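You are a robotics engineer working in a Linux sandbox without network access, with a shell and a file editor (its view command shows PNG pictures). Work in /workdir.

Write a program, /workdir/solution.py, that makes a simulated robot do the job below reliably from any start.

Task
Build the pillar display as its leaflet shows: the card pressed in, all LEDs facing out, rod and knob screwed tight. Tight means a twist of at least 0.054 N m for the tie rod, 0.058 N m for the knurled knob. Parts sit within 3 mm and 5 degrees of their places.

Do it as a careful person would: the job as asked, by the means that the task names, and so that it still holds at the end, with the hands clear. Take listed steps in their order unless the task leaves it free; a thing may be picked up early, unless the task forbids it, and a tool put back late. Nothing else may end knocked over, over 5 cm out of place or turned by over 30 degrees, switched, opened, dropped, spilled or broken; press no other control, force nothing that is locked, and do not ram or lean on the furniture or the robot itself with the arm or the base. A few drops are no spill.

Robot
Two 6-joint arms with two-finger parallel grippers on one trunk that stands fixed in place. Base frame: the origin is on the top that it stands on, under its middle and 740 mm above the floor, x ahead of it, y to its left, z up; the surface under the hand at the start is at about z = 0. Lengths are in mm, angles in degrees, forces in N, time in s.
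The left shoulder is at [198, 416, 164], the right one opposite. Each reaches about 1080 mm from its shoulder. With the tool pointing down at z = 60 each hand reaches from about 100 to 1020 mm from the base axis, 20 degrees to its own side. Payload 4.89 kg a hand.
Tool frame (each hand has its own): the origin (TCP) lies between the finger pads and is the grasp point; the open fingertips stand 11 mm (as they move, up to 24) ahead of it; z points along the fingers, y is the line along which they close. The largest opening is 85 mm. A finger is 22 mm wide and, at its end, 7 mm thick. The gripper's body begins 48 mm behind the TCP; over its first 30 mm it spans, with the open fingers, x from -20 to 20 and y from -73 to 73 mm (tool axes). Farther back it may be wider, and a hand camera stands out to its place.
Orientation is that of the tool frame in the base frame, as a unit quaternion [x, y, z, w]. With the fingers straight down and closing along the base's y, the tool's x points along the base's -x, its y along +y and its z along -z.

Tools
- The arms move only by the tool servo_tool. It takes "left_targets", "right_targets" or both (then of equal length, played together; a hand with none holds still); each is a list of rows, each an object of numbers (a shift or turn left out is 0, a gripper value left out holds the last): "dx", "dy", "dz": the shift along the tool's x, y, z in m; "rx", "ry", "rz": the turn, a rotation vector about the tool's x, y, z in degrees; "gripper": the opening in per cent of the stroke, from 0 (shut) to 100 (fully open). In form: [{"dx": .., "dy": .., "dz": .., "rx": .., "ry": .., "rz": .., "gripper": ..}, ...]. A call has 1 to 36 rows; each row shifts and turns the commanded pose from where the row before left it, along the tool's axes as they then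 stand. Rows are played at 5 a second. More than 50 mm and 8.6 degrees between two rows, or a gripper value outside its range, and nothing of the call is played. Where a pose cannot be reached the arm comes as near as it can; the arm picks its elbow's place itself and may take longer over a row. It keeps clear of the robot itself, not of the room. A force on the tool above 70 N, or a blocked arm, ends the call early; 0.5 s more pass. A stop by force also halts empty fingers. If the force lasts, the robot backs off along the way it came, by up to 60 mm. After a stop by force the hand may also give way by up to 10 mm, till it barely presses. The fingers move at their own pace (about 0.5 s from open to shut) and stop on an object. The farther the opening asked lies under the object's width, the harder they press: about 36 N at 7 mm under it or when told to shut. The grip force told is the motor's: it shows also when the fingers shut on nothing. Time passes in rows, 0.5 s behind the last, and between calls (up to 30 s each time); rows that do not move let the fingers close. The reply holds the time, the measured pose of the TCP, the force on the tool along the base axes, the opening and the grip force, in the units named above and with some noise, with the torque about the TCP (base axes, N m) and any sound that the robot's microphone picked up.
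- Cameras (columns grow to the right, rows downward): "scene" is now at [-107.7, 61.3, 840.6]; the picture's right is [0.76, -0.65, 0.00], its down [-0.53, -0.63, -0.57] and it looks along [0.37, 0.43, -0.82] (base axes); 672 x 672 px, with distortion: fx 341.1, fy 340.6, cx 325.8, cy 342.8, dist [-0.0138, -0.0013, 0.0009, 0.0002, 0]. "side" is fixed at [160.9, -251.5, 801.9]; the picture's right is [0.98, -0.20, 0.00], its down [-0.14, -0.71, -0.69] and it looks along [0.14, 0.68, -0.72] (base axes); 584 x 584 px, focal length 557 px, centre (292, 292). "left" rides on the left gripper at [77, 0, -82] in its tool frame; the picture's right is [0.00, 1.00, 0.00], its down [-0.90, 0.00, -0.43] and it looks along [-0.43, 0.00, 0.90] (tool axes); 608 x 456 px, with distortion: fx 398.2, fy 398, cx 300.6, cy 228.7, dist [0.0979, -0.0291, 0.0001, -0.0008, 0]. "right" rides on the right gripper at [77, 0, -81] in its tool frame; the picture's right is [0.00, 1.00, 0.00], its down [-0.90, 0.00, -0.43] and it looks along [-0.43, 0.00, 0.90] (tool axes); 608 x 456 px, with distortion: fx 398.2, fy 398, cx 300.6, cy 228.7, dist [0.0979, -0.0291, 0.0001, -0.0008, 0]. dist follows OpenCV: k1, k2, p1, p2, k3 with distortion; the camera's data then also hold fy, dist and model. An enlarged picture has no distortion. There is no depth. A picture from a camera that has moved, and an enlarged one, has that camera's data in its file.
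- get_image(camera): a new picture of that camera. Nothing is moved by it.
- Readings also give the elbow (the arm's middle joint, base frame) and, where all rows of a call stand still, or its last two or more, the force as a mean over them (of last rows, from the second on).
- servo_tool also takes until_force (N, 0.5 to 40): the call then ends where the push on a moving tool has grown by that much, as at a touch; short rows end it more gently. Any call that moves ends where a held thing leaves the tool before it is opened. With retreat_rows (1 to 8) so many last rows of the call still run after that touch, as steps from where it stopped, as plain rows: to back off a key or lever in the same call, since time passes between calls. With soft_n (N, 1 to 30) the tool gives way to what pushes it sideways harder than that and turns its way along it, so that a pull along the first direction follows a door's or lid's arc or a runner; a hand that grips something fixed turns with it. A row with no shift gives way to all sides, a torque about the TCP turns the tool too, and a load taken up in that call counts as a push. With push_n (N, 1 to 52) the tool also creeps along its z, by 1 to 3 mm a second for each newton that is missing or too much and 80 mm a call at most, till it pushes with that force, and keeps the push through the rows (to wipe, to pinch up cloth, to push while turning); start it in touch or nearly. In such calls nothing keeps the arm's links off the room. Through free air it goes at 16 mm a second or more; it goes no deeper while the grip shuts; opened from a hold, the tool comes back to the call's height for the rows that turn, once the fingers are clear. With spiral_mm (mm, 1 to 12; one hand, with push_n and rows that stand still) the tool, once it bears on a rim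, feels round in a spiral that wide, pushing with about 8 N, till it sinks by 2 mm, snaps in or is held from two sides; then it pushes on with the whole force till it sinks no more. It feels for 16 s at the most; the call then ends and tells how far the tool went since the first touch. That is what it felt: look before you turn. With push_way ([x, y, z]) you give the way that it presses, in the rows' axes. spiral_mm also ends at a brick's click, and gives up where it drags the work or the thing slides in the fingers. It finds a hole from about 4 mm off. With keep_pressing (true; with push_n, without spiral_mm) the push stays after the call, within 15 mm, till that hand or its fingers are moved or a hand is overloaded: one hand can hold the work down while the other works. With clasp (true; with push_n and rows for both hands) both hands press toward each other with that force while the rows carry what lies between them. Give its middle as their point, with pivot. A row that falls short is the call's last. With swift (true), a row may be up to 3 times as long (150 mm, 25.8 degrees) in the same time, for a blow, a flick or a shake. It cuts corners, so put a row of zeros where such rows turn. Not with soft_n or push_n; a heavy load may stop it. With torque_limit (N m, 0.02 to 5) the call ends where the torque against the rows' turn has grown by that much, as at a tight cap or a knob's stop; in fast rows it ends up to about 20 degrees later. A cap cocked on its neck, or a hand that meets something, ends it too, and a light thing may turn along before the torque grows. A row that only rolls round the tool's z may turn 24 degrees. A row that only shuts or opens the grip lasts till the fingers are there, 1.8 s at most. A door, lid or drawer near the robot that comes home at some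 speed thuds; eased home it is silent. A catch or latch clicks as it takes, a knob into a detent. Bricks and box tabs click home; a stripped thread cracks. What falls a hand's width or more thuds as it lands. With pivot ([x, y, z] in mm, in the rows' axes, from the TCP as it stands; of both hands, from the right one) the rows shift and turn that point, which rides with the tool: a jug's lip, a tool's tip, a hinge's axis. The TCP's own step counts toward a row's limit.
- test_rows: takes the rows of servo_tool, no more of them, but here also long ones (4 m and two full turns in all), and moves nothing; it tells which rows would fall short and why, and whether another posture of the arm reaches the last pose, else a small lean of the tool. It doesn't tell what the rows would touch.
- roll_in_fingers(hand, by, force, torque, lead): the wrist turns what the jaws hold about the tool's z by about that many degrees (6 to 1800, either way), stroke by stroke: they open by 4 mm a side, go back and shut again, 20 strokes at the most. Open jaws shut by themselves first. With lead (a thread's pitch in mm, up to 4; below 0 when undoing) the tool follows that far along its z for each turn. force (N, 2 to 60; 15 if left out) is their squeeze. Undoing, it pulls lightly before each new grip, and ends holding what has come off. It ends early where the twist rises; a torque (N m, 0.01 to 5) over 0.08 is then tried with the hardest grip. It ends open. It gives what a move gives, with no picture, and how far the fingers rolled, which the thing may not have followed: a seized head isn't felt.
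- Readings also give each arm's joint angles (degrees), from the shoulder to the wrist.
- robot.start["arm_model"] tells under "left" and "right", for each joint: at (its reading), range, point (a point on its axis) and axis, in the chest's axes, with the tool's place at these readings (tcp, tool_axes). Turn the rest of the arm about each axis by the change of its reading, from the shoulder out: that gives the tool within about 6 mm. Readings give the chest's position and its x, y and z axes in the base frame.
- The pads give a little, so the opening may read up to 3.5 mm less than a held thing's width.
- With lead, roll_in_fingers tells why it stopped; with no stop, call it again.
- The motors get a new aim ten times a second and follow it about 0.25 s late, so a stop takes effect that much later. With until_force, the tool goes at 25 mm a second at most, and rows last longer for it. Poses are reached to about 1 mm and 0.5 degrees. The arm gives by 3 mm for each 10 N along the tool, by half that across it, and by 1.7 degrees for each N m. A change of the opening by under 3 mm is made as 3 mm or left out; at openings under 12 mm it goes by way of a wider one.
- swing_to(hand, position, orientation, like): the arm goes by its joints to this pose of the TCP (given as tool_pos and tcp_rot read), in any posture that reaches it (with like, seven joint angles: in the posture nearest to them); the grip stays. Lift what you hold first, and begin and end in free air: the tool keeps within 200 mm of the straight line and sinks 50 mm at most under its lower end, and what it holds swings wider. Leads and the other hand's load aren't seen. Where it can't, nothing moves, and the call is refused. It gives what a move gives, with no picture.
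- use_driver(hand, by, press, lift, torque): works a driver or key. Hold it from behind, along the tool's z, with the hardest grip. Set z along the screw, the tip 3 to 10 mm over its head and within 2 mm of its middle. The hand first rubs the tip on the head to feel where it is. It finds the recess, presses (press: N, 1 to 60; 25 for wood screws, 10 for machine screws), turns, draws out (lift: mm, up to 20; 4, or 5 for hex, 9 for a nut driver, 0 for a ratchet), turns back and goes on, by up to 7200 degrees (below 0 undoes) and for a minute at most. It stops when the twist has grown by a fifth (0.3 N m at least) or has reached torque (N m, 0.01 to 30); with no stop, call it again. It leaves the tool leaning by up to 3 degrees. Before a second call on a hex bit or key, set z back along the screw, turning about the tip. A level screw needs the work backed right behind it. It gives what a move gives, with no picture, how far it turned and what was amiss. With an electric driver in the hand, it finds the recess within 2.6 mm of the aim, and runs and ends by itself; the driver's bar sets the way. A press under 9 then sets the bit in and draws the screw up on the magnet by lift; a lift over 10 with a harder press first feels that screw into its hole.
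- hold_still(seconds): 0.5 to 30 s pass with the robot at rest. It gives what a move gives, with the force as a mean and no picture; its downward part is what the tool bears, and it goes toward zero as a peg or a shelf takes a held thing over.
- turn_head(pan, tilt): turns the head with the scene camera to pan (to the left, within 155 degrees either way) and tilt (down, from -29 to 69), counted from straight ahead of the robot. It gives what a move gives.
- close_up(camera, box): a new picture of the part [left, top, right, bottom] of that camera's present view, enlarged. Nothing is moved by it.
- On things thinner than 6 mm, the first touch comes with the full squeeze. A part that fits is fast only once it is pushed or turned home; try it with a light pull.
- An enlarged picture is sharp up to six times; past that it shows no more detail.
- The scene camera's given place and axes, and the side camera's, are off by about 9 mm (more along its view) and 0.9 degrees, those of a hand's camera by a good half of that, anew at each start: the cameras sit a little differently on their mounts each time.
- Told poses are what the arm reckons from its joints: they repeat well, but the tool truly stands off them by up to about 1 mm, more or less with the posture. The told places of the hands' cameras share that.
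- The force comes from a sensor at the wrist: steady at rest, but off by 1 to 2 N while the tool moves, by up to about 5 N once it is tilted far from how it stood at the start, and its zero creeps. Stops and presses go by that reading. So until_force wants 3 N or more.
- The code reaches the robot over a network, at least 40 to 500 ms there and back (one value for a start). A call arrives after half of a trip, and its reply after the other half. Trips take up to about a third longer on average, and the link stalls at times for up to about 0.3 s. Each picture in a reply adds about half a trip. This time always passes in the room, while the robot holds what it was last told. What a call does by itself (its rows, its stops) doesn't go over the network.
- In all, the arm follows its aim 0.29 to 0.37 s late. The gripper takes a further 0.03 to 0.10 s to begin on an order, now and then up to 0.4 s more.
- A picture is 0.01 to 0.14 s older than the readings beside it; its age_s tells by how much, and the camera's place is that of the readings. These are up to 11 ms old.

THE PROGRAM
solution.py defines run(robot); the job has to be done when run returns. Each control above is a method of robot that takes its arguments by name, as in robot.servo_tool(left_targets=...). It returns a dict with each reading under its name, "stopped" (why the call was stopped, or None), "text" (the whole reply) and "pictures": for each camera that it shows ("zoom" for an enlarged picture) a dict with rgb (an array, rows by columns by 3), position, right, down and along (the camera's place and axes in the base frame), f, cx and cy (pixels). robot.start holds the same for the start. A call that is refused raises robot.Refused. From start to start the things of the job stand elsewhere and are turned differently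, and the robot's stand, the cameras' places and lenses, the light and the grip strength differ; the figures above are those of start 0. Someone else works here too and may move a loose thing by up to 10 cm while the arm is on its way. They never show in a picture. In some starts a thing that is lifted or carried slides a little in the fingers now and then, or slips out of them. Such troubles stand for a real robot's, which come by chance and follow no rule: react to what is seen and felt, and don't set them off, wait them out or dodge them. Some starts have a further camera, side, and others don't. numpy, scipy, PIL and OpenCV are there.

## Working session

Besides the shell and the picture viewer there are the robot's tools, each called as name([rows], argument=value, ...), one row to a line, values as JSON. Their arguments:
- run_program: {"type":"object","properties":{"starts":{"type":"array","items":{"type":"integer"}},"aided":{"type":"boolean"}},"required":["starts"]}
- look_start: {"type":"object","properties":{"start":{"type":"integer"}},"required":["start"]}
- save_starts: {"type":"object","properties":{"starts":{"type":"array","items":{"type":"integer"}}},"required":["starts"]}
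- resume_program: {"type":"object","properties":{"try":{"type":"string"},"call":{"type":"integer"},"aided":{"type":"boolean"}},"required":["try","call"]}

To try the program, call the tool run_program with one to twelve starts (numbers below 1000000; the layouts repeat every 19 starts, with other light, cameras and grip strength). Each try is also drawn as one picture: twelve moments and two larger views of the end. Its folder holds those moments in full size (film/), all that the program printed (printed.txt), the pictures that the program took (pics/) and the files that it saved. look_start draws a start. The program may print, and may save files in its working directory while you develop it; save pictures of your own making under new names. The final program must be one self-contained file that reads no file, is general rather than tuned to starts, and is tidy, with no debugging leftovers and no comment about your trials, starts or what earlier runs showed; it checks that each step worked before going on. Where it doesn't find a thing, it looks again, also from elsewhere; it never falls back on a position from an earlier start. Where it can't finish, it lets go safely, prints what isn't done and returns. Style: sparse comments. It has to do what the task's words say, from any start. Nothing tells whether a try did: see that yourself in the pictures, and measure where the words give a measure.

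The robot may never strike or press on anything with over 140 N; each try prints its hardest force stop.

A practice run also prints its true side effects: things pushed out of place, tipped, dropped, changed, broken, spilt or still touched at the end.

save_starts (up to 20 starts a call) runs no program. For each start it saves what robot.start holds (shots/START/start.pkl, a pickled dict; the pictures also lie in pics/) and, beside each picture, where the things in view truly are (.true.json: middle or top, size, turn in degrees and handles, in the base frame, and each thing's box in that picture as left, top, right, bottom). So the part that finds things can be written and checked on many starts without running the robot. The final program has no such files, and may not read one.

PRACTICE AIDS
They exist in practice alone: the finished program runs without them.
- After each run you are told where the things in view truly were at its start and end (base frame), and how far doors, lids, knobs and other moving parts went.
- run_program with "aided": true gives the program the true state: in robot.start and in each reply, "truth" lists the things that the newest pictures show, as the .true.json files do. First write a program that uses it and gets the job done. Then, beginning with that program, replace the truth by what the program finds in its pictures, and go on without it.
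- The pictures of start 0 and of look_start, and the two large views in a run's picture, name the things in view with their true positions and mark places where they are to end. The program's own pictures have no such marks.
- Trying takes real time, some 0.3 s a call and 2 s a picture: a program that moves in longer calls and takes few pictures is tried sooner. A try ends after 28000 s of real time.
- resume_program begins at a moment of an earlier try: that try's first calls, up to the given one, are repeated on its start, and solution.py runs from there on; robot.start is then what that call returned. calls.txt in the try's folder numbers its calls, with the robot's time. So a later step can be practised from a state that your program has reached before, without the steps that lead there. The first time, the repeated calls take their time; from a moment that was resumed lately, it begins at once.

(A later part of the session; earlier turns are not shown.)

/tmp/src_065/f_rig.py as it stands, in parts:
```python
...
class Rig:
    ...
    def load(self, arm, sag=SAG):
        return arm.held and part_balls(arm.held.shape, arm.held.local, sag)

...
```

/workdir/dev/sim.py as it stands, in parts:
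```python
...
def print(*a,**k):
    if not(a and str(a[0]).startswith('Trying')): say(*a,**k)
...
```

```bash
cd /workdir && cat src/g_sight.py
```

```text
# ---------------------------------------------------------------- looking

class Moved(Trouble):
    """A thing was found in a new place, so the plan has to be made anew."""


class Missing(Trouble):
    """A part is not where it was thought to be."""


class Hopeless(Trouble):
    """Trying again would not help."""


def aimed(point, yaw, tilt, side, distance):
    """The tool pose at which the hand's camera has the point in its picture, clear of the fingers."""
    seen = MOUNT[:3, 3] + distance * turn(y=-19)[:3, 2]
    return flat(*point[:2], yaw, point[2]) @ DOWN @ turn(x=side) @ turn(y=tilt) @ shift(*-seen)


def extent(things):
    return np.concatenate([t.corners() for t in things])


class Sight:
    """Finds the things and keeps their places up to date."""

    def __init__(self, rig, planner):
        self.rig, self.world, self.planner = rig, rig.world, planner
        self.kit = {kind: Thing(kind, np.eye(4)) for kind in TOPS}
        self.stock = stock(self.kit['holder'], self.kit['rack'])
        self.views, self.ends, self.unchecked, self.refuted = [], None, set(), []
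        self.sought = {thing: (0.0, None) for thing in self.kit.values()}

    def family(self, thing):
        return [thing] + [t for t in self.stock + list(self.kit.values()) if t.parent is thing]

    def standing(self):
        return [t for t in self.kit.values() if t in self.world.things and t.parent is None and not t.astray]

    def firm(self, thing):
        """A thing and those parts on it that have no play to speak of."""
        return [t for t in self.family(thing) if t is thing or (thing.kind == 'base' and t.kind != 'module')]

    def others(self, *things):
        return [t for t in self.world.things if t not in things and not isinstance(t.parent, Arm)]

    def match(self, view, things, frame, but=()):
        return Match(view, things, frame, self.others(*things, *but))

    def hunt(self, views, part, place):
        return Hunt(views, part, place, self.others(part), self.world.fixed[:1])

    def trust(self, thing, T):
        """Less than 1 for a place at which the thing was looked for in vain."""
        return 0.85 ** sum(t is thing and gap(T, at)[0] < 15 for t, at in self.refuted)

    def vacant(self, thing, T):
        others = [t for t in self.standing() if t is not thing and t not in self.sought]
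        return all(box_distances(T[:3, 3], t.T, t.shape.boxes) > 5 for t in others)

    def spot(self, view, thing, centre=None):
        """The likeliest place of a thing in a view, as (score, pose); a score of 1 is a plain find."""
        far = self.ends[0]
        centre, reach = (view.T[:2, 3], 520) if centre is None else (centre, 260)
        region = ((max(centre[0] - reach, 0), min(centre[0] + reach, far)), (centre[1] - reach, centre[1] + reach))
        found = [(score * self.trust(thing, T), T) for score, T in detect(view, thing, self.family(thing)[1:], region)
                 if self.vacant(thing, T)]
        return max(found, key=lambda f: f[0], default=(0.0, None))

    def admit(self, thing, T):
        thing.attach(None, T)
        self.unchecked.add(thing)
        self.world.things += [t for t in self.family(thing) if t not in self.world.things]

    def accept(self, thing):
        """Ends the search for a thing; what was thought to stand in the same place is sought afresh."""
        self.admit(thing, self.sought.pop(thing)[1])
        for other, (score, T) in self.sought.items():
            if score and not self.vacant(other, T):
                self.sought[other] = (0.0, None)

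    def scan(self, view, centre=None):
        """Keeps the likeliest place so far of each thing that is sought; the arms keep clear of a fair guess."""
        self.views.append(view)
        for thing, (best, _) in self.sought.items():
            score, T = self.spot(view, thing, centre) if best < 1.1 else (0, None)
            note('spot', thing.kind, len(self.views), f'{score:.2f}', T[:2, 3].round(), round(yaw_of(T))) if score > 0.5 else 0  # DBG
            if score > best:
                self.sought[thing] = score, T
                if score > 0.35 and (thing in self.unchecked or thing not in self.world.things):
                    self.admit(thing, T)

    def survey(self):
        """Looks round from high up; the shoulders stay as they are until it is known what stands near them."""
        for side in (1, -1):
            centres = [(330, side * y) for y in (-150, 200, 560)]
            whole, *parts = self.rig.head_pictures(45 * side, centres)
            self.views.append(whole)
            self.ends = table_ends(self.views)
            for view, centre in zip(parts, centres):
                self.scan(view, centre)
        for pitch, lean in ((-20, 0), (-10, 27), (-10, -27), (22, -30), (22, 0), (22, 30)):
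            for arm in self.world.arms:
                heading = arm.config(arm.T)[0]
                poses = arm.pose(np.array([(heading, reach, 720, math.radians(pitch), math.radians(lean), 0)
                                           for reach in range(300, 541, 40)]))
                for T in sorted(poses, key=lambda T: abs(T[0, 3] - 380)):
                    with suppress(Trouble):
                        self.rig.travel(arm, T, effort=0)
                        self.scan(self.rig.picture(arm))
                        break
            self.ends = table_ends(self.views)
            self.world.fixed = walls(self.ends)
        note('survey', len(self.views), np.round(self.ends), *[f'{t.kind} {s:.2f}' for t, (s, T) in self.sought.items()])  # DBG
        self.world.fixed.append((np.eye(4), box(500, 3000, 0, 270, 950)[None]))
        while self.sought:
            self.locate(max(self.sought, key=lambda thing: self.sought[thing][0]), enough=0.85)
        self.fence()

    def fence(self):
        things = self.standing()
        y = self.kit['base'].T[1, 3]
        leaflet = find_leaflet(self.views, things, ((200, self.ends[0]), (y - 550, y + 550)))
        note('leaflet', None if leaflet is None else np.round([*apply(leaflet, (97, 0, 0))[:2], yaw_of(leaflet) - 90]))  # DBG
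        self.world.fence(shift(extent(things)[:, 0].max() + 20, y) if leaflet is None else leaflet, self.ends)

    def around(self, point, distances, near=None):
        """Poses that look at a point, each with a cost; those turned like near are liked best."""
        poses = []
        for yaw, tilt, side, distance in itertools.product(range(0, 360, 30), (-8, 8, 24), (0, 20, -20), distances):
            T = aimed(point, yaw, tilt, side, distance)
            cost = abs(tilt - 8) / 12 + abs(side) / 8 + (distance - distances[0]) / 50
            poses.append((cost + (0 if near is None else gap(near, T)[1] / 25), T))
        return poses

    def vantage(self, arms, things, poses):
        """Takes one of the arms to one of the poses from which the things show well; returns that arm."""
        choices = []
        for arm in arms:
            costs = self.planner.rate(arm, [[T] for _, T in poses], arm.opening, load=self.rig.load(arm))
            costs += [cost + 4 * (not arm.calibrated) for cost, _ in poses]
            for k in np.argsort(costs)[:10]:
                if costs[k] < np.inf:
                    count = len(self.match(self.rig.view(arm, poses[k][1]), things, np.eye(4)).points) if things else 1
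                    choices.append((costs[k] - 7 * math.log(count + 1), arm, poses[k][1]))
        choices.sort(key=lambda choice: choice[0])
        for effort, some in ((1, choices), (2, choices[:3])):
            for _, arm, T in some:
                with suppress(NoWay):
                    self.rig.travel(arm, T, effort)
                    return arm
        raise NoWay('no place to look from')

    def locate(self, thing, arms=None, enough=1.05):
        """Searches the table for a thing, beginning where it was last seen and ending close by the shoulders."""
        arms, known = arms or self.world.arms, thing in self.world.things
        self.sought.setdefault(thing, (0.0, None))
        sure = [t for t in self.standing() if t not in self.sought] or arms
        middle = np.mean([t.T[:2, 3] for t in ([thing] if known and thing not in self.unchecked else sure)], 0)
        spots = [(thing.T[:2, 3] + (d, d), arms, thing.T[:2, 3]) for d in (0, 70, -70) if known]
        for xs, ys, teams in (((200, 480), range(-600, 901, 250), [arms]),
                              ((130, 340), range(-725, 901, 250), [[arm] for arm in arms])):
            spots += [(p, team, None) for p in sorted(itertools.product(xs, ys), key=lambda p: norm(p - middle))
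                      for team in teams]
        for k, (spot, team, centre) in enumerate(spots):
            if self.sought[thing][0] > max(0.75, enough - 0.05 * k):
                return self.accept(thing)
            with suppress(NoWay):
                self.scan(self.rig.picture(self.vantage(team, [], self.around([*spot, 0], (470, 540)))), centre)
                note('locate', thing.kind, np.round(spot), f'{self.sought[thing][0]:.2f}', view=self.views[-1])  # DBG
        del self.sought[thing]
        raise (Missing if thing.kind in SEATS else Trouble)(f'the {thing.kind} was not found')

    def fit(self, view, thing, reach=12.0, loose=0.0):
        turning = thing.kind != 'knob'
        match = self.match(view, self.firm(thing), level(thing.T)).search((reach, reach, 0, 0, 0, 4 * turning))
        return match.refine((6, 6, 0.7 * turning + 6 * loose, loose, loose, 4 * turning))

    def look(self, arms, thing, near=None, poses=()):
        """Measures where a thing stands on the table."""
        family, before = self.firm(thing), thing.T
        middle = extent(family).mean(0)
        distance = 170 + 0.8 * np.ptp(extent(family), axis=0).max()
        arm = self.vantage(arms, family, list(poses) + [
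            (cost + 6, T) for cost, T in self.around(middle, (distance, distance + 70), near)])
        if not arm.calibrated:
            self.calibrate(arm)
            return self.look([arm], thing, near, poses)
        match = self.fit(self.rig.picture(arm, extent(family), 26), thing)
        if match.support() < 0.75:
            match = max(match, self.fit(match.view, thing, 24.0), key=Match.support)
        note('look', thing.kind, f'{match.weaker_support():.2f}', match=match)  # DBG
        good = match.support() > 0.45 and match.weaker_support() > 0.33
        if good and thing in self.unchecked:
            support, thing.local = orient(match.view, thing, self.family(thing)[1:], level(match.T), 2.0)
            match = self.fit(match.view, thing, 3.0)
            good = support > 0.33 or match.support() > 0.75
        if not good:
            self.refuted.append((thing, before))
            self.locate(thing, arms)
            raise Moved(f'the {thing.kind} has to be looked at again')
        thing.local = match.T
        self.unchecked.discard(thing)
        if gap(before, thing.T)[0] > 15 or gap(before, thing.T)[1] > 15:
            raise Moved(f'the {thing.kind} stands otherwise than it was thought to')

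    def calibrate(self, arm):
        """Finds how the hand's camera sits on its mount, from views of one thing from several sides."""
        if arm.calibrated:
            return
        self.rig.spread(arm, 85)
        plans, stations = [], ((-110, 5, 250), (-55, 20, 420), (0, 0, 240), (55, 20, 420), (110, 5, 250))
        changes = list(itertools.product((0, 50, 110), (0, 25, -25), (0, -18, 14), (0, 18, -18)))
        for thing in (t for t in self.standing() if t.kind != 'knob'):
            middle = apply(thing.T, (0, 0, 30))
            heading = math.degrees(arm.config(shift(*middle) @ DOWN)[0])
            wishes = [[aimed(middle, heading + roll + more, tilt + lean, side, distance + back)
                       for back, more, lean, side in changes] for roll, tilt, distance in stations]
            costs = [self.planner.rate(arm, np.array(w)[:, None], 85) + np.arange(len(w)) / 12 for w in wishes]
            poses = [w[c.argmin()] for w, c in zip(wishes, costs) if c.min() < np.inf]
            plans.append((sum(min(c.min(), 25) for c in costs) + 12 * (thing.kind != 'base'), thing, poses))
        _, thing, poses = min(plans, key=lambda p: p[0])
        views = []
        for T in poses:
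            with suppress(NoWay):
                self.rig.travel(arm, T)
                views.append(self.rig.picture(arm, thing.corners(), 45))
        arm.calibrated = self.find_eye(arm, thing, views)
        if not arm.calibrated:
            self.refuted.append((thing, thing.T))
            self.locate(thing)
            raise Trouble(f'the {arm.name} camera could not be set up')

    def find_eye(self, arm, thing, views):
        """Fits the camera's place on its mount and the thing's place on the table to the views together."""
        def residuals(v):
            arm.eye = twist(v[:6])
            errors = [m.errors(m.pixels(np.r_[v[6:9], 0, 0, v[9]]))[m.fits] / m.scale / math.sqrt(m.fits.sum())
                      for m in matches]
            return np.concatenate([e / 0.1 for e in errors] + [v / (5, 5, 8, 0.6, 0.6, 0.6, 30, 30, 0.3, 10)])
        tries, before = [], thing.T
        for depth in (0, 8, -8, 16, -16):
            arm.eye = shift(z=depth)
            tries.append([self.fit(view, thing, 22, 1.0) for view in views])
        matches = max(tries, key=lambda found: sum(m.support() ** 2 for m in found))
        for least, reach in ((2, 8), (3, 4), (3, 0)):
            [note('cal', thing.kind, match=m) for m in matches if reach == 0]  # DBG
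            matches = [m for m in matches if m.support() > 0.55]
            if len(matches) < least:
                break
            v = least_squares(residuals, np.zeros(10)).x
            error = 0.1 * norm(residuals(v)[:-10]) / math.sqrt(len(matches))
            thing.local = level(thing.T) @ flat(*v[[6, 7, 9]])
            note('eye', arm.name, len(matches), v, f'{error:.2f}')  # DBG
            if reach == 0 and error < 0.7:
                return True
            matches = [self.fit(view, thing, reach, 0.3) for view in views]
        arm.eye, thing.local = np.eye(4), before
        return False

    def pinpoint(self, arm, part):
        """Measures a part by itself, from close above."""
        leaning, turning, found = part.kind == 'rod', not part.shape.rounds, []
        view, before = self.rig.picture(arm, part.corners(), 90 if leaning else 25), part.T
        if part.views:
            hunt = self.hunt(part.views + [view], part, before[:2, 3])
            _, T = hunt.settle(before, False)
            near = self.match(hunt.views[-1], [Thing(part.kind, T)], T, [part]).refine((1, 1, 1, 0, 0, 0))
            note('pin2', part.kind, f'{_:.2f}', untwist(inv(before) @ T), truth(part), match=near)  # DBG
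            if near.support() < 0.25 or gap(before, T)[0] > 8:
                raise Missing(f'the {part.kind} is not where it was seen')
            return part.attach(part.parent, near.change @ T)
        for angle in (0, 180) if part.kind == 'module' else (0,):
            part.attach(part.parent, before @ turn(z=angle))
            for reach in ((0, 0, 0, 10, 10, 0), (0, 0, 0, 2, 2, 0)) if leaning else ((3, 3, 0, 0, 0, 0),):
                match = self.match(view, [part], part.T @ shift(z=24 if part.parent else 0)).search(reach)
                match.refine((0.6, 0.6, 0.5, 3, 3, 0) if leaning else (2, 2, 0.4, 0.5, 0.3, 2 * turning))
                part.attach(part.parent, match.change @ part.T)
            facing = 2 * greenness(view, [part]) if part.kind == 'module' else 0
            found.append((match.support() + facing, match.support(), part.T))
            note('pin', part.kind, f'{facing:.2f}', untwist(inv(before) @ part.T), truth(part), match=match)  # DBG
        _, support, T = max(found, key=lambda f: f[0])
        part.attach(part.parent, T)
        if (support < (0.55 if leaning else 0.4) or part.kind in ('card', 'rod') and tint(view, part) == 0
                or part.kind == 'knob' and hole_shows([view], T @ end_for_end(part)) > 0.1):
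            part.attach(part.parent, before)
            raise Missing(f'the {part.kind} is not where it was seen')
        if gap(before, T)[1] > 4.5:
            raise Moved(f'the {part.kind} stands otherwise than it was thought to')

    def in_hand(self, arm):
        """Measures how the held part has slid and swung in the fingers; if it has, against two backgrounds."""
        part, views = arm.held, []
        while True:
            views.append(self.rig.picture(arm, np.concatenate([part.corners(), part.corners() - SAG * UP]), 20))
            views[-1].screens.pop()
            T = swung(views[-1], part, arm) if part.kind == 'cap' else hanging(views, part, arm)
            higher = raised(arm.aim, 45)
            note('hand', part.kind, len(views), untwist(inv(part.T) @ T), truth(part, T), match=Match(views[-1], [part], part.T), extra=dict(opening=arm.opening, gripped=arm.gripped))  # DBG
            cramped = self.world.room(arm, higher, arm.opening, load=self.rig.load(arm))[0] < 0
            if len(views) == 2 or max(gap(T, part.T)) < 1.5 or cramped:
                break
            self.rig.move(arm, higher, 15)
        arm.gripped, arm.slid, arm.unsure = arm.opening, max(arm.slid + (part.T - T)[2, 3], 0), False
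        part.attach(arm, T)

    def seated(self, arm, part):
        """Whether a part that was just let go shows in its place."""
        match = self.match(self.rig.picture(arm, part.corners(), 25), [part], part.T @ shift(z=part.shape.height))
        match.search((2, 2, 0, 0, 0, 0)).refine((1.5, 1.5, 1, 0.5, 0.5, 1.0 * (not part.shape.rounds)))
        note('seated', part.kind, truth(part), match=match)  # DBG
        least, depth = (0.3, 3.5) if part.kind == 'module' else (0.4, 2.5)  # a module shows little from above
        return match.support() > least and abs(match.x[2]) < depth

    def has_moved(self, arm, thing):
        """Whether what the hand's camera sees of a thing plainly differs from where it should be."""
        match = self.match(self.rig.picture(arm), self.firm(thing), level(thing.T))
        match.search((4, 4, 0, 0, 0, 0)).refine((2, 2, 1, 0.3, 0.3, 1))
        note('there', thing.kind, match=match)  # DBG
        return len(match.points) > 60 and match.support() < 0.25

    def surround(self, point, distance, offsets, points=None):
        """Pictures of a point, with the camera as near as may be to these offsets from above it."""
        views, arm = [], None
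        for offset in offsets:
            poses = [(cost + norm((T @ MOUNT)[:2, 3] - point[:2] - offset) / (distance / 25), T)
                     for cost, T in self.around(point, (distance, distance + 60), arm and arm.T)]
            with suppress(NoWay):
                arm = self.vantage([a for a in self.world.arms if a.calibrated], [], poses)
                views.append(self.rig.picture(arm, points))
        return views

    def follow(self, views):
        """Takes in shifts of the things on the table, such as a falling part causes."""
        for thing in self.standing():
            def best_fit():
                return max((self.fit(view, thing) for view in views), key=lambda m: m.fits.sum() * m.support())
            before, match = thing.local, best_fit()
            if match.support() < 0.45 and len(match.points) > 40:
                score, T = max((self.spot(view, thing, before[:2, 3]) for view in views), key=lambda f: f[0])
                if score > 0.7:
                    self.admit(thing, T)
                    match = best_fit()
            thing.local = match.T if match.support() > 0.55 and max(gap(match.T, before)) > 2 else before
            note('follow', thing.kind, f'{match.support():.2f}', untwist(inv(before) @ thing.T)) if thing.local is not before else 0  # DBG

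    def sightings(self, part, place, likely, sides):
        """Looks for a part round a place, first from afar and then from near; yields (score, pose, views)."""
        views = self.surround(np.r_[place, 20], 400, 170 * np.r_[sides, [(0, 0)]])
        if len(views) < 2:
            return
        self.follow(views)
        found = self.hunt(views, part, place).candidates(likely)
        note('far', part.kind, np.round(place), *[f'{s:.2f}' for s, _ in found[:3]], view=views[-1], more=views)  # DBG
        while found and found[0][0] > 0.2:
            middle = apply(found[0][1], part.shape.bounds.mean(0))
            same = [norm(apply(T, part.shape.bounds.mean(0)) - middle) < 30 for _, T in found]
            seeds = [T for (_, T), near in zip(found, same) if near][:6]
            found = [f for f, near in zip(found, same) if not near and f[0] > 0.3]
            ghost = Thing(part.kind, seeds[0])
            self.world.things.append(ghost)
            try:
                frame = np.r_[lattice(*np.add.outer(middle, (-45, 45))), ghost.corners()]
                close = self.surround(middle, 260, 95 * sides, frame)
            finally:
                self.world.things.remove(ghost)
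            close = close if len(close) > 2 else close + views
            score, T = self.hunt(close, part, middle[:2]).candidates(seeds)[0]
            note('near', part.kind, f'{score:.2f}', truth(part, T), view=close[0], more=close, pose=T)  # DBG
            yield score * self.trust(part, T), T, close

    def search(self, part, places, likely):
        """Looks for a fallen part round each of the places in turn; gives its pose and the views that show it."""
        best = (0.0, None, [])
        for k, place in enumerate(places + places[:1]):
            sides = np.array([turn(z=a + 60 * k)[:2, 0] for a in (0, 120, 240)])
            for sighting in self.sightings(part, place, likely, sides):
                best = max(best, sighting, key=lambda s: s[0])
                if best[0] > 0.3:
                    break
            if best[0] > max(0.26 - 0.03 * k, 0.17):
                return best[1:]
        raise Hopeless(f'the fallen {part.kind} was not found')

    def free_spots(self, part, length=0.0):
        """Bare places on the mat with room for a part, the nearest to the base first."""
        middle, radius = self.kit['base'].T[:2, 3], max(norm(part.shape.bounds[1, :2]) + 30, length + 15)
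        plan, mat, _ = bare_mat(self.views, [(c - 400, c + 400) for c in middle], 10)
        bare = cv2.erode((mat > 0.6).astype(np.uint8), np.ones((2 * round(radius / 10) + 1,) * 2), borderValue=0)
        points = plan.points[::2, ::2][bare[::2, ::2] > 0]
        balls = np.c_[points + radius * UP, np.full(len(points), radius)][:, None]
        points = points[self.world.ball_room(balls, [part]) > 0, :2]
        spots = []
        for point in sorted(points, key=lambda p: norm(p - middle) + 2 * self.planner.inset(shift(*p))):
            spots += [point] if all(norm(point - spot) > 50 for spot in spots) else []
        return spots[:16]
```

save_starts(starts=[1000,1001,1002,1003,1004,1005,1006,1007,1008,1009,1010,1011,1012,1013,1014,1015,1016,1017,1018,1019])

```text
shots/1000: start.pkl, pics/000_scene.true.json, pics/000_right.true.json, pics/000_left.true.json, pics/000_side.true.json
shots/1001: start.pkl, pics/000_scene.true.json, pics/000_right.true.json, pics/000_left.true.json, pics/000_side.true.json
shots/1002: start.pkl, pics/000_scene.true.json, pics/000_right.true.json, pics/000_left.true.json, pics/000_side.true.json
shots/1003: start.pkl, pics/000_scene.true.json, pics/000_right.true.json, pics/000_left.true.json, pics/000_side.true.json
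shots/1004: start.pkl, pics/000_scene.true.json, pics/000_right.true.json, pics/000_left.true.json, pics/000_side.true.json
shots/1005: start.pkl, pics/000_scene.true.json, pics/000_right.true.json, pics/000_left.true.json, pics/000_side.true.json
shots/1006: start.pkl, pics/000_scene.true.json, pics/000_right.true.json, pics/000_left.true.json, pics/000_side.true.json
shots/1007: start.pkl, pics/000_scene.true.json, pics/000_right.true.json, pics/000_left.true.json, pics/000_side.true.json
shots/1008: start.pkl, pics/000_scene.true.json, pics/000_right.true.json, pics/000_left.true.json, pics/000_side.true.json
shots/1009: start.pkl, pics/000_scene.true.json, pics/000_right.true.json, pics/000_left.true.json, pics/000_side.true.json
shots/1010: start.pkl, pics/000_scene.true.json, pics/000_right.true.json, pics/000_left.true.json, pics/000_side.true.json
shots/1011: start.pkl, pics/000_scene.true.json, pics/000_right.true.json, pics/000_left.true.json, pics/000_side.true.json
shots/1012: start.pkl, pics/000_scene.true.json, pics/000_right.true.json, pics/000_left.true.json, pics/000_side.true.json
shots/1013: start.pkl, pics/000_scene.true.json, pics/000_right.true.json, pics/000_left.true.json, pics/000_side.true.json
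shots/1014: start.pkl, pics/000_scene.true.json, pics/000_right.true.json, pics/000_left.true.json, pics/000_side.true.json
shots/1015: start.pkl, pics/000_scene.true.json, pics/000_right.true.json, pics/000_left.true.json, pics/000_side.true.json
shots/1016: start.pkl, pics/000_scene.true.json, pics/000_right.true.json, pics/000_left.true.json, pics/000_side.true.json
shots/1017: start.pkl, pics/000_scene.true.json, pics/000_right.true.json, pics/000_left.true.json, pics/000_side.true.json
shots/1018: start.pkl, pics/000_scene.true.json, pics/000_right.true.json, pics/000_left.true.json, pics/000_side.true.json
shots/1019: start.pkl, pics/000_scene.true.json, pics/000_right.true.json, pics/000_left.true.json, pics/000_side.true.json
```

```bash
cd /workdir && cat > dev/postures.py <<'E'
import pickle,glob,os,sys
import numpy as np
for d in sorted(glob.glob('shots/*'),key=lambda d:int(os.path.basename(d)) if os.path.basename(d).isdigit() else -1):
    f=d+'/start.pkl'
    if not os.path.exists(f): continue
    n=int(os.path.basename(d))
    if len(sys.argv)>1 and n<int(sys.argv[1]): continue
    s=pickle.load(open(f,'rb'))
    out=[]
    for a in('left','right'):
        j=np.array(s[a+'_joint angles']); odd=j[1]<-60 or j[4]<30 or abs(j[5]-90)>5 or abs(j[0]-j[6])>3
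        out.append(('ODD ' if odd else '')+str(np.round(s[a+'_tool_pos']).astype(int).tolist())+(str(j.round().astype(int).tolist()) if odd else ' %d'%j[0]))
    print(n,n%19,*out)
E
python3 dev/postures.py; du -sh shots; df -h . | tail -1
```

```text
0 0 [208, 915, 345] -88 [473, 31, 316] 34
1 1 [641, 90, 251] 18 [550, -451, 350] -19
2 2 [560, 41, 330] 24 [528, -561, 283] -32
3 3 [614, 461, 297] -18 [466, -92, 349] 24
4 4 [527, 192, 351] 11 [602, -187, 337] 10
5 5 [561, 3, 314] 27 [464, -449, 343] -23
6 6 [428, 486, 293] -31 [474, 24, 282] 34
7 7 [474, 10, 275] 31 [470, -423, 342] -19
8 8 [437, 479, 351] -29 [475, 6, 276] 32
9 9 [597, 484, 254] -21 [554, -86, 353] 21
10 10 [261, 397, 248] -34 [385, 56, 331] 42
11 11 [407, 466, 319] -30 [562, 7, 304] 28
12 12 [373, 463, 264] -33 [386, 47, 325] 41
13 13 [554, 419, 323] -15 [621, -106, 257] 17
14 14 [534, 172, 338] 13 [488, -277, 264] 1
15 15 [373, 420, 351] -25 [387, 36, 317] 40
16 16 [556, 74, 329] 22 [477, -392, 252] -14
17 17 [661, 464, 298] -17 [548, -120, 265] 18
18 18 [378, 460, 271] -32 [385, 52, 307] 41
167 15 [359, 431, 310] -28 [475, 8, 330] 32
186 15 ODD [125, 918, 299][113, -87, 0, 64, -24, 90, 113] [473, 46, 251] 36
1000 12 [476, 646, 313] -45 [385, 49, 340] 41
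1001 13 [561, 419, 313] -15 [628, -115, 261] 16
1002 14 [556, 76, 350] 21 [549, -310, 258] -2
1003 15 [356, 435, 321] -29 [467, 81, 316] 38
1004 16 [560, 21, 263] 26 [533, -492, 274] -24
1005 17 [477, 374, 324] -12 [598, -74, 300] 20
1006 18 [348, 532, 343] -47 [474, 22, 308] 34
1007 0 [208, 918, 348] -88 [388, 20, 357] 39
1008 1 [467, 84, 345] 24 [543, -549, 285] -30
1009 2 [641, 85, 270] 18 [524, -508, 351] -27
1010 3 [522, 346, 312] -7 [547, -123, 327] 17
1011 4 [497, 261, 256] 3 [584, -181, 262] 11
1012 5 [475, -6, 274] 32 [384, -509, 290] -38
1013 6 [391, 480, 295] -33 [385, 56, 339] 42
1014 7 [474, -13, 256] 33 [506, -415, 293] -16
1015 8 [445, 570, 325] -40 [466, 91, 297] 39
1016 9 [685, 420, 252] -12 [554, -88, 332] 20
1017 10 [259, 398, 335] -35 [386, 48, 302] 41
1018 11 [330, 453, 296] -36 [384, 61, 309] 42
1019 12 [461, 475, 303] -27 [384, 65, 286] 43
231M	shots
/dev/vda        252G   26G   56G  32% /
```

View /workdir/shots/186/pics/000_scene.png

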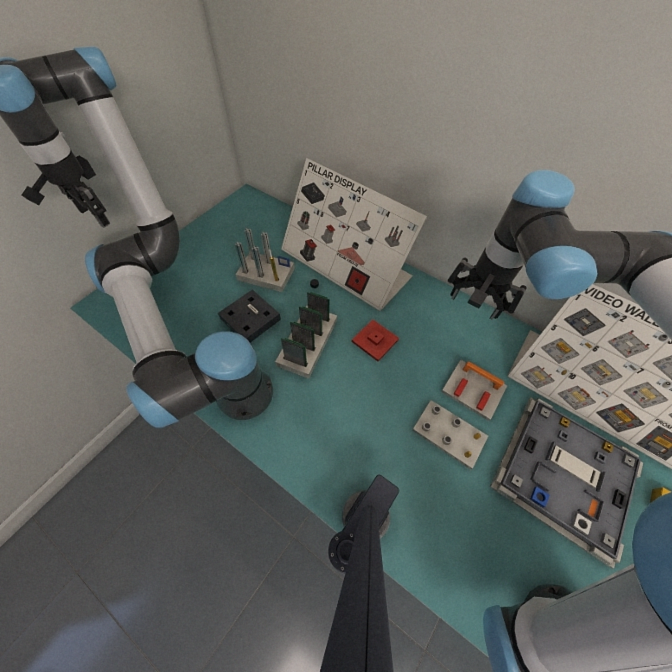

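```bash
cd /workdir && cat src/h_job.py
```

```text
# ---------------------------------------------------------------- the job

TIGHT = 0.08  # N m
NAMES = {'card': 'card', 'rod': 'tie rod', 'post': 'corner post', 'module': 'LED module', 'cap': 'cap', 'knob': 'knob'}


class Slid(Trouble):
    """The held part has slid so far that it has to be taken anew."""


def hops(option):
    """Offsets to try in turn when a part does not go in."""
    if option.parent is None:
        return [(0, 0)]
    if option.grasp.edgewise:
        return [(0, y * (1.4 if option.part.kind == 'card' else 3)) for y in (0, 1, -1, 2, -2, 3, -3, 4, -4)]
    if option.parent.kind == 'rack':
        return [(0, 0), (3, 0), (-3, 0), (6, 0), (-6, 0), (0, 3), (0, -3)]
    if option.part.kind == 'module':
        return [(1.8 * x, 0) for x in (0, 1, -1, 2, -2, 3, -3)] + [(x, y) for x in (0, 1.8, -1.8) for y in (2.5, -2.5)]
    step = 1.3 if option.part.kind == 'knob' else 1.8
    mesh = [(step * (i + j / 2), step * 0.87 * j) for i in range(-2, 3) for j in range(-2, 3) if abs(i + j) <= 2]
    return sorted(mesh, key=lambda hop: math.hypot(hop[0], 1.2 * hop[1]))


class Job:
    def __init__(self, robot):
        self.rig = Rig(robot)
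        self.world = self.rig.world
        self.planner = Planner(self.world)
        self.sight = Sight(self.rig, self.planner)
        self.base, self.rack = self.sight.kit['base'], self.sight.kit['rack']
        self.todo = list(ORDER)
        self.moved = {self.base: np.zeros(2), self.rack: np.zeros(2)}
        self.pushed, self.lost, self.card_home = [], None, False

    def clearance(self, part, grasp):
        """How far the hand draws back from a grasp to have its fingers well over the part."""
        return part.corners()[:, 2].max() - apply(part.T @ grasp.G, (0, 0, PAD))[2] + 40

    def seize(self, option):
        """Looks at a part and shuts the fingers on it."""
        part, arm, grasp = option.part, option.arm, option.grasp
        height = self.clearance(part, grasp)
        self.sight.calibrate(arm)
        if not part.astray:
            self.rig.spread(arm, 85)
            self.sight.look([arm], part.parent or part, part.T @ grasp.G)
        self.rig.spread(arm, grasp.width + SPARE)
        self.rig.travel(arm, part.drawn(grasp.G, height))
        try:
            self.sight.pinpoint(arm, part)
            self.close_on(option, height)
        except Missing:
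            if not part.astray:
                self.sight.look([arm], part.parent or part)
            raise

    def close_on(self, option, height):
        part, arm, grasp = option.part, option.arm, option.grasp
        self.rig.move(arm, [part.drawn(grasp.G, h) for h in (height, height - 24)], 15)
        blocked = self.rig.feel(arm, part.T @ grasp.G)
        if not blocked:
            self.rig.grip(arm, 0)
        note('seize', part.kind, blocked, arm.opening, untwist(inv(arm.T) @ part.T @ grasp.G), self.rig.force(arm))  # DBG
        if blocked or abs(arm.opening - grasp.width) > 2.5:
            self.world.shunned[arm].append(part.T @ grasp.G)
            self.rig.grip(arm, grasp.width + SPARE)
            self.rig.move(arm, part.drawn(grasp.G, height), 15)
            raise Missing(f'the fingers missed the {part.kind}')

    def take(self, option):
        """Takes a part and lifts it; True if it had fallen into its seat and could be finished where it was."""
        part, arm, grasp = option.part, option.arm, option.grasp
        self.seize(option)
        if part.parent is self.rack and len(self.world.on(self.rack)) == 1 and norm(self.moved[self.rack]) > 20:
            self.slide(option, self.rack, -self.moved[self.rack])
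        pad, depth = shift(z=PAD), stroke_of(part, part.parent) + part.sunk
        off = untwist(inv(arm.T @ pad) @ part.T @ grasp.G @ pad) * (1, 0, 1, 0, 1, 0)
        lifted = [part.drawn(grasp.G, depth + HOVER)]
        entered = option.parent is self.base and misfit(part, raised(option.target, self.height(option))) < 3
        arm.unsure = part.leaning
        if not part.astray:
            part.home = part.parent, part.local
        part.attach(arm, arm.T @ pad @ twist(off) @ inv(grasp.G @ pad))
        part.views, part.sunk = [], 0
        arm.held, arm.gripped, arm.slid, self.rig.sounds = part, arm.opening, 0.0, ''
        if entered and self.height(option) < option.stroke + 1.5 and self.holds(option):
            return True
        if depth == 0:
            low = raised(arm.aim, 6)
            aside = (self.rig.way_up(arm, low, 0) or [low])[0]
            lifted = [low, aside, raised(aside, HOVER - 6)]
        self.rig.move(arm, lifted, 10)
        return False

    def slide(self, option, thing, offset):
        """Drags a thing by what is in the fingers, easing its weight so that it does not jam."""
        arm, before = option.arm, option.arm.T
        start = raised(arm.aim, 3)
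        self.rig.move(arm, start, pressing=True)
        self.rig.feel(arm, shift(*offset * (1 + 3 / norm(offset))) @ start, 35)
        self.rig.move(arm, shift(*(arm.T - before)[:2, 3]) @ before)
        moved = (arm.T - before)[:2, 3]
        note('slide', thing.kind, offset, moved)  # DBG
        thing.local = shift(*moved) @ thing.local
        self.moved[thing] = self.moved[thing] + moved

    def let_go(self, option):
        arm = option.arm
        self.rig.grip(arm, option.grasp.width + LOOSE)
        self.rig.move(arm, raised(arm.aim, self.clearance(option.part, option.grasp)), 15)

    def drag(self, thing, offset):
        """Takes hold of the base or the rack and slides it; False if there is no way to."""
        option = self.planner.drag(thing, offset)
        if option:
            self.seize(option)
            self.slide(option, thing, offset)
            self.let_go(option)
            self.sight.look([option.arm], thing, option.arm.T)
        return bool(option)

    def make_room(self):
        """Slides the rack and the base away from a shoulder where they stand too near it."""
        for _ in range(3):
            offsets = self.planner.make_room(self.base, self.rack, self.todo, self.moved[self.base])
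            note('room', *offsets)  # DBG
            if not np.any(offsets):
                return
            for thing, offset in zip((self.rack, self.base), offsets):
                if offset.any():
                    self.drag(thing, offset)

    def prepare(self):
        main = min(self.world.arms, key=lambda arm: norm(arm.foot - self.base.T[:3, 3]))
        self.sight.calibrate(main)
        for kind in ('rack', 'holder'):
            self.sight.look(self.world.arms, self.sight.kit[kind])
        self.sight.fence()
        self.make_room()

    def detour(self, part):
        """A first move for a part on the table that cannot go to the base as it is."""
        planner, spots = self.planner, self.sight.free_spots(part)
        if not part.astray:
            return planner.relay(part, spots, lambda: planner.to_base(part, self.base))
        option = planner.rescue(part, self.base, spots)
        if option or part.kind == 'cap':
            return option
        return planner.relay(part, self.sight.free_spots(part, part.shape.height / 2),
                             lambda: planner.rescue(part, self.base, spots[:4]), lying(part))

    def nudge(self, part):
        """Pushes a stray part to where it can be taken; failing that, the rack away from it, or the part anywhere."""
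        kept, others = part.local, []
        visited = [T for thing, T in self.sight.refuted + self.pushed if thing is part]
        for arm, T, offset, part.local in self.planner.pushes(part, visited):
            good, part.local = len(self.planner.all_picks(part)) > 5, kept
            if not good:
                others.append((arm, T, offset))
            elif self.push(part, arm, T, offset):
                return True
        return (any(self.drag(self.rack, offset) for offset in self.planner.away(self.rack, part))
                or any(self.push(part, *way) for way in others[:3]))

    def push(self, part, arm, T, offset):
        """Sets the shut fingers down behind a part and pushes it; False if they came down on something."""
        self.pushed.append((part, shift(*offset) @ part.T))
        self.rig.grip(arm, 0)
        self.rig.travel(arm, raised(T, 40))
        self.rig.feel(arm, raised(T, -3), 5, 3, 5)
        start = raised(arm.T, 1.5)
        down = gap(start, T)[0] < 3
        if down:
            self.rig.move(arm, start)
            self.rig.feel(arm, shift(*offset) @ start, 7, 3)
            part.local = shift(*(arm.T - start)[:2, 3]) @ part.local
            self.rig.move(arm, shift(*-3 * unit(offset)) @ arm.aim)
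        note('nudge', part.kind, offset, untwist(inv(T) @ start), (arm.T - start)[:3, 3], self.rig.force(arm))  # DBG
        self.rig.move(arm, raised(arm.aim, 40), 15)
        return down

    def choose(self, kind):
        loose = next((t for t in self.world.things if t.kind == kind and t.parent is None), None)
        option = self.planner.next_move(kind, self.base) or loose and self.detour(loose)
        if loose and (option is None and (loose.astray or not self.planner.all_picks(loose))
                      or loose.astray and self.sight.trust(loose, loose.T) < 0.65):
            if not loose.sunk or self.sight.trust(loose, loose.T) < 1:  # among other parts, it is first looked at twice
                self.nudge(loose)
            self.lose(loose)
            raise Trouble(f'the {kind} could not be taken where it lay')
        if option is None:
            self.make_room()
            raise Trouble(f'no arm can bring the {kind} to the base')
        note('choose', kind, option.arm.name, f'{option.cost:.1f}', option.parent and option.parent.kind, np.round(option.seat[:3, 3]), option.grasp.width, f'{math.degrees(math.acos(min(1, -option.grasp.G[2, 2]))):.0f}')  # DBG
        return option

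    def height(self, option):
        """How far the part is above its seat."""
        return option.part.T[2, 3] - option.target[2, 3]

    def check_grasp(self, option, limit):
        part, arm = option.part, option.arm
        self.sight.in_hand(arm)
        swing = gap(inv(part.local), option.grasp.G)[1] * (part.kind == 'cap')
        if option.parent is self.base and (arm.slid > limit or swing > 3.5):
            raise Slid(f'the {part.kind} has slid in the fingers')

    def aim(self, option):
        """Measures the seat and the held part from beside the seat, then goes over it."""
        part, arm = option.part, option.arm

        def over(height):
            return raised(option.target @ inv(part.local), option.stroke + HOVER + height)
        if option.parent is None:
            self.rig.travel(arm, over(0))
        else:
            y = over(0)[:3, 1]
            poses = [((abs(a) + abs(b) + h) / 30, shift(*(a * unit(np.cross(UP, y)) + b * y)) @ over(h))
                     for a in (0, -40) for b in (22, -22, 50, -50) for h in (5, 35)]
            self.sight.look([arm], option.parent, over(0), poses)
        self.check_grasp(option, 5.5 if part.kind == 'card' else math.inf)
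        self.rig.travel(arm, over(0))

    def insert(self, option):
        """Lowers the held part into its seat; if that fails, it is drawn straight out again unless it holds fast."""
        try:
            self.feel_in(option)
        except Trouble as trouble:
            out = raised(option.arm.aim, max(option.stroke - self.height(option), 0) + HOVER)
            if isinstance(trouble, Dropped) or not self.rig.feel(option.arm, out, 10):
                raise

    def feel_in(self, option):
        part, arm = option.part, option.arm
        height, heights, arm.unsure = option.stroke + 2, [], True
        swingable = part.kind == 'module' or part.kind == 'card' and option.parent is self.base
        spare = arm.slid * (option.parent is None)
        for k, hop in enumerate(hops(option)):
            goal = option.target @ shift(*hop) @ inv(part.local)
            self.rig.feel(arm, raised(goal, height + 3))
            note('over', part.kind, np.round(hop, 1), untwist(inv(option.target @ shift(*hop)) @ part.T))  # DBG
            touched = self.rig.feel(arm, raised(goal, -8 - spare), 6, 3.5, 10 + spare)
            note('touch', part.kind, touched, untwist(inv(option.target) @ part.T), self.rig.force(arm), truth(part))  # DBG
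            if not touched or k == 0 and option.parent and self.sight.has_moved(arm, option.parent):
                break
            heights.append(self.height(option))
            height = max(heights[-1], option.stroke)
            if self.holds(option):
                return
            if swingable and heights[-1] < heights[0] - 1.5:  # it is giving way in the fingers
                break
            option.rim = min(option.rim, self.height(option))
            self.rig.move(arm, raised(arm.aim, max(height - self.height(option), 0) + 3), 10)
        raise (Slid if arm.slid > 2.5 and k else Trouble)(f'the {part.kind} does not go in')

    def holds(self, option):
        """Finishes what the first touch began, and tells whether the part may be let go."""
        kind, height = option.part.kind, self.height(option)
        if option.parent is self.base and kind == 'card':
            return self.press_card(option)
        if option.parent is self.base and kind in ('rod', 'knob'):
            return self.start_thread(option)
        if kind != 'cap' and 4 < height < min(option.stroke - 8, 30):
            self.rig.feel(option.arm, raised(option.arm.aim, -height - 8), 12, 3.5, 10)
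            self.rig.move(option.arm, raised(option.arm.aim, 1.5))
            return True
        return height < (4 if option.parent else 12)

    def press_card(self, option):
        """Presses until the slot snaps; hard only once the slot has a hold of the card."""
        arm = option.arm
        if self.height(option) < 0.5 and 'snap' not in self.rig.sounds and not self.resists(arm, arm.T):
            return False
        if not self.snaps(arm, 15):
            entered = option.part.T
            if self.height(option) > max(option.rim - 1.2, 2) and not self.resists(arm, arm.T):
                return False
            if not self.snaps(arm, 24):
                if not self.resists(arm, arm.T):
                    raise Slid('the card has slid in the fingers')
                if option.grasp.edgewise:
                    return True
                self.bear_on_shield(option, raised(entered, 0.7))
                if not (self.snaps(arm, 32) or self.snaps(arm, 40) or self.resists(arm, arm.T)):
                    raise Slid('the card does not hold')
        self.rig.feel(arm, raised(arm.aim, -8), 10, 2)
        note('card', f'{self.height(option):.1f}', self.rig.force(arm))  # DBG
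        self.card_home = True
        return True

    def snaps(self, arm, force):
        """Presses straight down, allowing for the arm's greater give along the tool, unless a snap has been heard."""
        if 'snap' not in self.rig.sounds:
            give = 0.15 * force * (UP + arm.T[2, 2] * arm.T[:3, 2])
            self.rig.move(arm, shift(*-give - 7 * UP) @ arm.T, 2, until_force=force)
            note('card', force, f'{arm.held.T[2, 3] - 35.5:.1f}', self.rig.reply.get('heard'), self.rig.force(arm))  # DBG
        return 'snap' in self.rig.sounds

    def bear_on_shield(self, option, card):
        """Takes the card anew by its top, with the fingertips on the ledge of its shield, where they cannot slide."""
        arm = option.arm
        tips = apply(arm.T, lattice((-11, 11), (0,), (fingertip(2),)))
        tip = tips[tips[:, 2] < tips[:, 2].min() + 1].mean(0)
        self.rig.grip(arm, option.grasp.width + LOOSE)
        with suppress(Trouble):
            self.rig.move(arm, shift(*apply(card, (0, 0, 52.7)) - tip) @ arm.T, 10)
        self.rig.grip(arm, 0)
        option.part.attach(arm, card)
        arm.gripped, arm.slid = arm.opening, SAG
        note('shield', arm.opening)  # DBG

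    def resists(self, arm, T, force=1.5):
        """Whether the held part resists a light pull from the tool pose T."""
        self.rig.move(arm, T, pressing=True)
        rest = self.rig.force(arm)[2]
        self.rig.move(arm, raised(T, 2), pressing=True)
        note('pull', rest, rest - self.rig.force(arm)[2])  # DBG
        return rest - self.rig.force(arm)[2] > force

    def start_thread(self, option):
        """Gives the part half a turn and tries with a light pull whether the thread has taken."""
        arm, axis, start = option.arm, option.target, raised(option.arm.aim, -1)
        spare = max(math.degrees(arm.config(start)[5]) + 169, 0)
        poses = [axis @ turn(z=-a) @ inv(axis) @ start for a in FIRST_TURN if a <= spare]
        self.rig.move(arm, poses, pressing=True)
        note('turned', f'{self.height(option):.1f}', self.rig.force(arm))  # DBG
        taken = self.resists(arm, raised(poses[-1], 1), 2.3)
        self.rig.move(arm, raised(poses[-1], 0.8) if taken else [raised(T, 3) for T in poses[::-1]])
        return taken

    def tighten(self, option):
        """Turns a part whose thread has taken until the twist stops it twice at the same place."""
        arm, stops, turned = option.arm, 0, 0.0
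        self.rig.grip(arm, option.grasp.width + LOOSE)
        centre = apply(option.target @ option.grasp.G, (0, 0, option.stroke * -0.6))
        centred = np.r_[arm.config(shift(*centre) @ DOWN)[:5], arm.config(arm.T)[5]]
        self.rig.move(arm, curve(arm, [arm.config(arm.aim), centred]))
        while stops < 2 and turned < 4000:
            reply = self.rig.read(self.rig.robot.roll_in_fingers(hand=arm.name, by=900, lead=1.0, torque=TIGHT))
            arm.aim, rolled = arm.T, abs(float(reply.get('fingers rolled', 900)))
            note('roll', reply['stopped'], rolled, arm.T[:3, 3], reply.get('heard'), arm.config(arm.T)[5])  # DBG
            stops = 0 if not reply['stopped'] else stops + 1 if rolled < 12 else 1
            turned += max(rolled, 45)
        return stops == 2

    def release(self, option):
        """Lets go of a part that is down in its place, and checks that it stays there."""
        part, arm, fitted = option.part, option.arm, option.parent is self.base
        arm.held = None
        part.attach(option.parent, option.target)
        if fitted and part.kind in ('rod', 'knob'):
            good = self.tighten(option)
            self.let_go(option)
        else:
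            self.let_go(option)
            good = self.card_home if fitted and part.kind == 'card' else self.sight.seated(arm, part)
        if not good or not fitted and part.kind not in TOPS and (part.parent is None or part.kind == 'card'):
            self.lose(part, doubt=not good)
        elif fitted:
            self.todo.remove(part.kind)

    def refuge(self, option, at_home):
        """Where the held part can be put for a new grasp: where it came from, or on the bare table."""
        part, (parent, seat), places = option.part, option.part.home, []
        stands = [([np.eye(4)], 0)] * (part.kind not in ('card', 'rod'))
        for rests, length in stands + [(lying(part), part.shape.height / 2)] * (part.kind != 'cap'):
            spots = self.sight.free_spots(part, length)
            places += [(None, table_seats(some, rests)) for some in (spots[:6], spots[6:]) if some]
        places.insert(0 if at_home and parent else len(places), (parent, [seat @ turn(z=a) for a in TURNS[part.kind]]))
        return next(filter(None, (self.planner.seating(part, option.arm, option.grasp, *p) for p in places)), option)

    def deliver(self, option):
        """Places the held part; after a failure it tries afresh, and in the end stands the part somewhere safe."""
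        part, arm, grasp = option.part, option.arm, option.grasp
        at_home = itertools.cycle((True, False, False))
        for attempt in range(8):
            try:
                if attempt == 0 and part.upright:
                    self.check_grasp(option, 7 if part.shape.height < 100 else 14)
                self.aim(option)
                self.insert(option)
                return option
            except Trouble as trouble:
                if isinstance(trouble, Dropped):
                    raise
                print(f'Trying again: {trouble}.')
                note('trouble', trouble)  # DBG
                onward = attempt < 3 and option.parent is self.base and not isinstance(trouble, Slid)
            onward = onward and self.planner.seating(part, arm, grasp, *self.planner.open_seats(part, self.base))
            option = onward or self.refuge(option, next(at_home))
        raise Trouble(f'the {part.kind} cannot be set down')

    def lose(self, part, doubt=True):
        """Strikes a part off what is known, so that it is looked for next."""
        part.attach(None, part.T)
        self.sight.refuted += [(part, part.T)] * doubt
        self.world.things.remove(part)
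        self.lost = part

    def open_seats(self, part):
        return [self.base.T @ seat for seat in self.planner.open_seats(part, self.base)[1]]

    def recover(self):
        """Finds the lost part; it may be in a seat, in its holder or anywhere around."""
        part, (parent, local) = self.lost, self.lost.home or (None, self.lost.local)
        home, last = local if parent is None else parent.T @ local, part.T[:2, 3]
        places = [last]
        for place in [home[:2, 3], self.base.T[:2, 3]] + [last + 230 * turn(z=a)[:2, 0] for a in range(0, 360, 60)]:
            places += [place] if norm(places - place).min() > 130 else []
        likely = [home, part.T, level(part.T)] + self.open_seats(part)[::len(TURNS[part.kind])]
        part.local, part.views = self.sight.search(part, places, likely)
        if part.kind in ('post', 'module') and part.T[2, 2] < -0.3:
            part.local = part.T @ end_for_end(part)
        if part.kind == 'card' and part.T[:3, 0] @ home[:3, 0] < 0:
            part.local = part.T @ turn(z=180)
        if part.shape.rounds:
            part.local = part.T @ turn(z=math.degrees(math.atan2(-part.T[2, 0], part.T[2, 1])))
        self.world.things.append(part)
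        self.lost, part.home = None, (parent, local)
        seat = min(self.open_seats(part), key=lambda S: misfit(part, S))
        if misfit(part, seat) < 4 and part.kind in ('post', 'module', 'cap'):
            part.attach(self.base, seat)
            part.views = []
            self.todo.remove(part.kind)
        elif parent and min(misfit(part, parent.T @ local @ turn(z=a)) for a in range(0, 360, 90)) < 7:
            part.attach(parent, part.T)
        elif part.kind in TOPS and misfit(part, level(part.T)) < 3:
            part.local, part.views = level(part.T), []
        elif part.upright:
            under = [t for t in self.sight.standing() if box_distances(part.T[:3, 3], t.T, t.shape.boxes) < 45]
            part.sunk = max([stroke_of(part, t) for t in under] + [0])
        note('found', part.kind, part.parent and part.parent.kind, part.astray, part.sunk, untwist(part.T), truth(part))  # DBG

    def step(self):
        if self.lost:
            return self.recover()
        option = self.choose(self.todo[0])
        part, arm = option.part, option.arm
        try:
            self.release(option if self.take(option) else self.deliver(option))
        except Dropped:
            note('dropped', part.kind, part.T[:3, 3])  # DBG
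            arm.held = None
            self.lose(part)
            self.rig.grip(arm, option.grasp.width + LOOSE)
            self.rig.move(arm, raised(arm.aim, max(OVERHEAD - arm.T[2, 3], 40)), 15)
            raise
        except Missing:
            self.lose(part)
            raise

    def loosen(self):
        """Opens fingers that were left shut."""
        for arm in self.world.arms:
            if arm.shut and arm.held is None:
                self.rig.grip(arm, arm.opening + LOOSE)

    def persist(self, action, attempts=6):
        for attempt in range(attempts):
            try:
                return action()
            except Trouble as trouble:
                if attempt == attempts - 1 or isinstance(trouble, Hopeless) or any(arm.held for arm in self.world.arms):
                    raise
                print(f'Trying again: {trouble}.')
                note('trouble', trouble)  # DBG
                self.loosen()

    def build(self):
        self.sight.survey()
        self.persist(self.prepare)
        for _ in range(5 * len(ORDER)):
            if not self.todo:
                return
            self.persist(self.step)
        raise Trouble('too many attempts have failed')

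    def withdraw(self):
        """Lowers what is still held until it is borne, lets go and raises the hands."""
        for arm in self.world.arms:
            with suppress(Trouble):
                if arm.held:
                    self.rig.feel(arm, raised(arm.aim, -arm.held.corners()[:, 2].min() - 8), 5)
            arm.held = None
            with suppress(Trouble):
                self.loosen()
                if arm.T[2, 3] < OVERHEAD + 70:
                    self.rig.move(arm, raised(arm.aim, OVERHEAD + 70 - arm.T[2, 3]), 15)


def run(robot):
    job = Job(robot)
    start_notes(job)  # DBG
    try:
        job.build()
        print('The pillar display is built.')
    except Exception as trouble:
        note('STOP', __import__('traceback').format_exc())  # DBG
        print(f'Stopped: {trouble}. Not done:', ', '.join(NAMES[kind] for kind in job.todo))
    job.withdraw()
```

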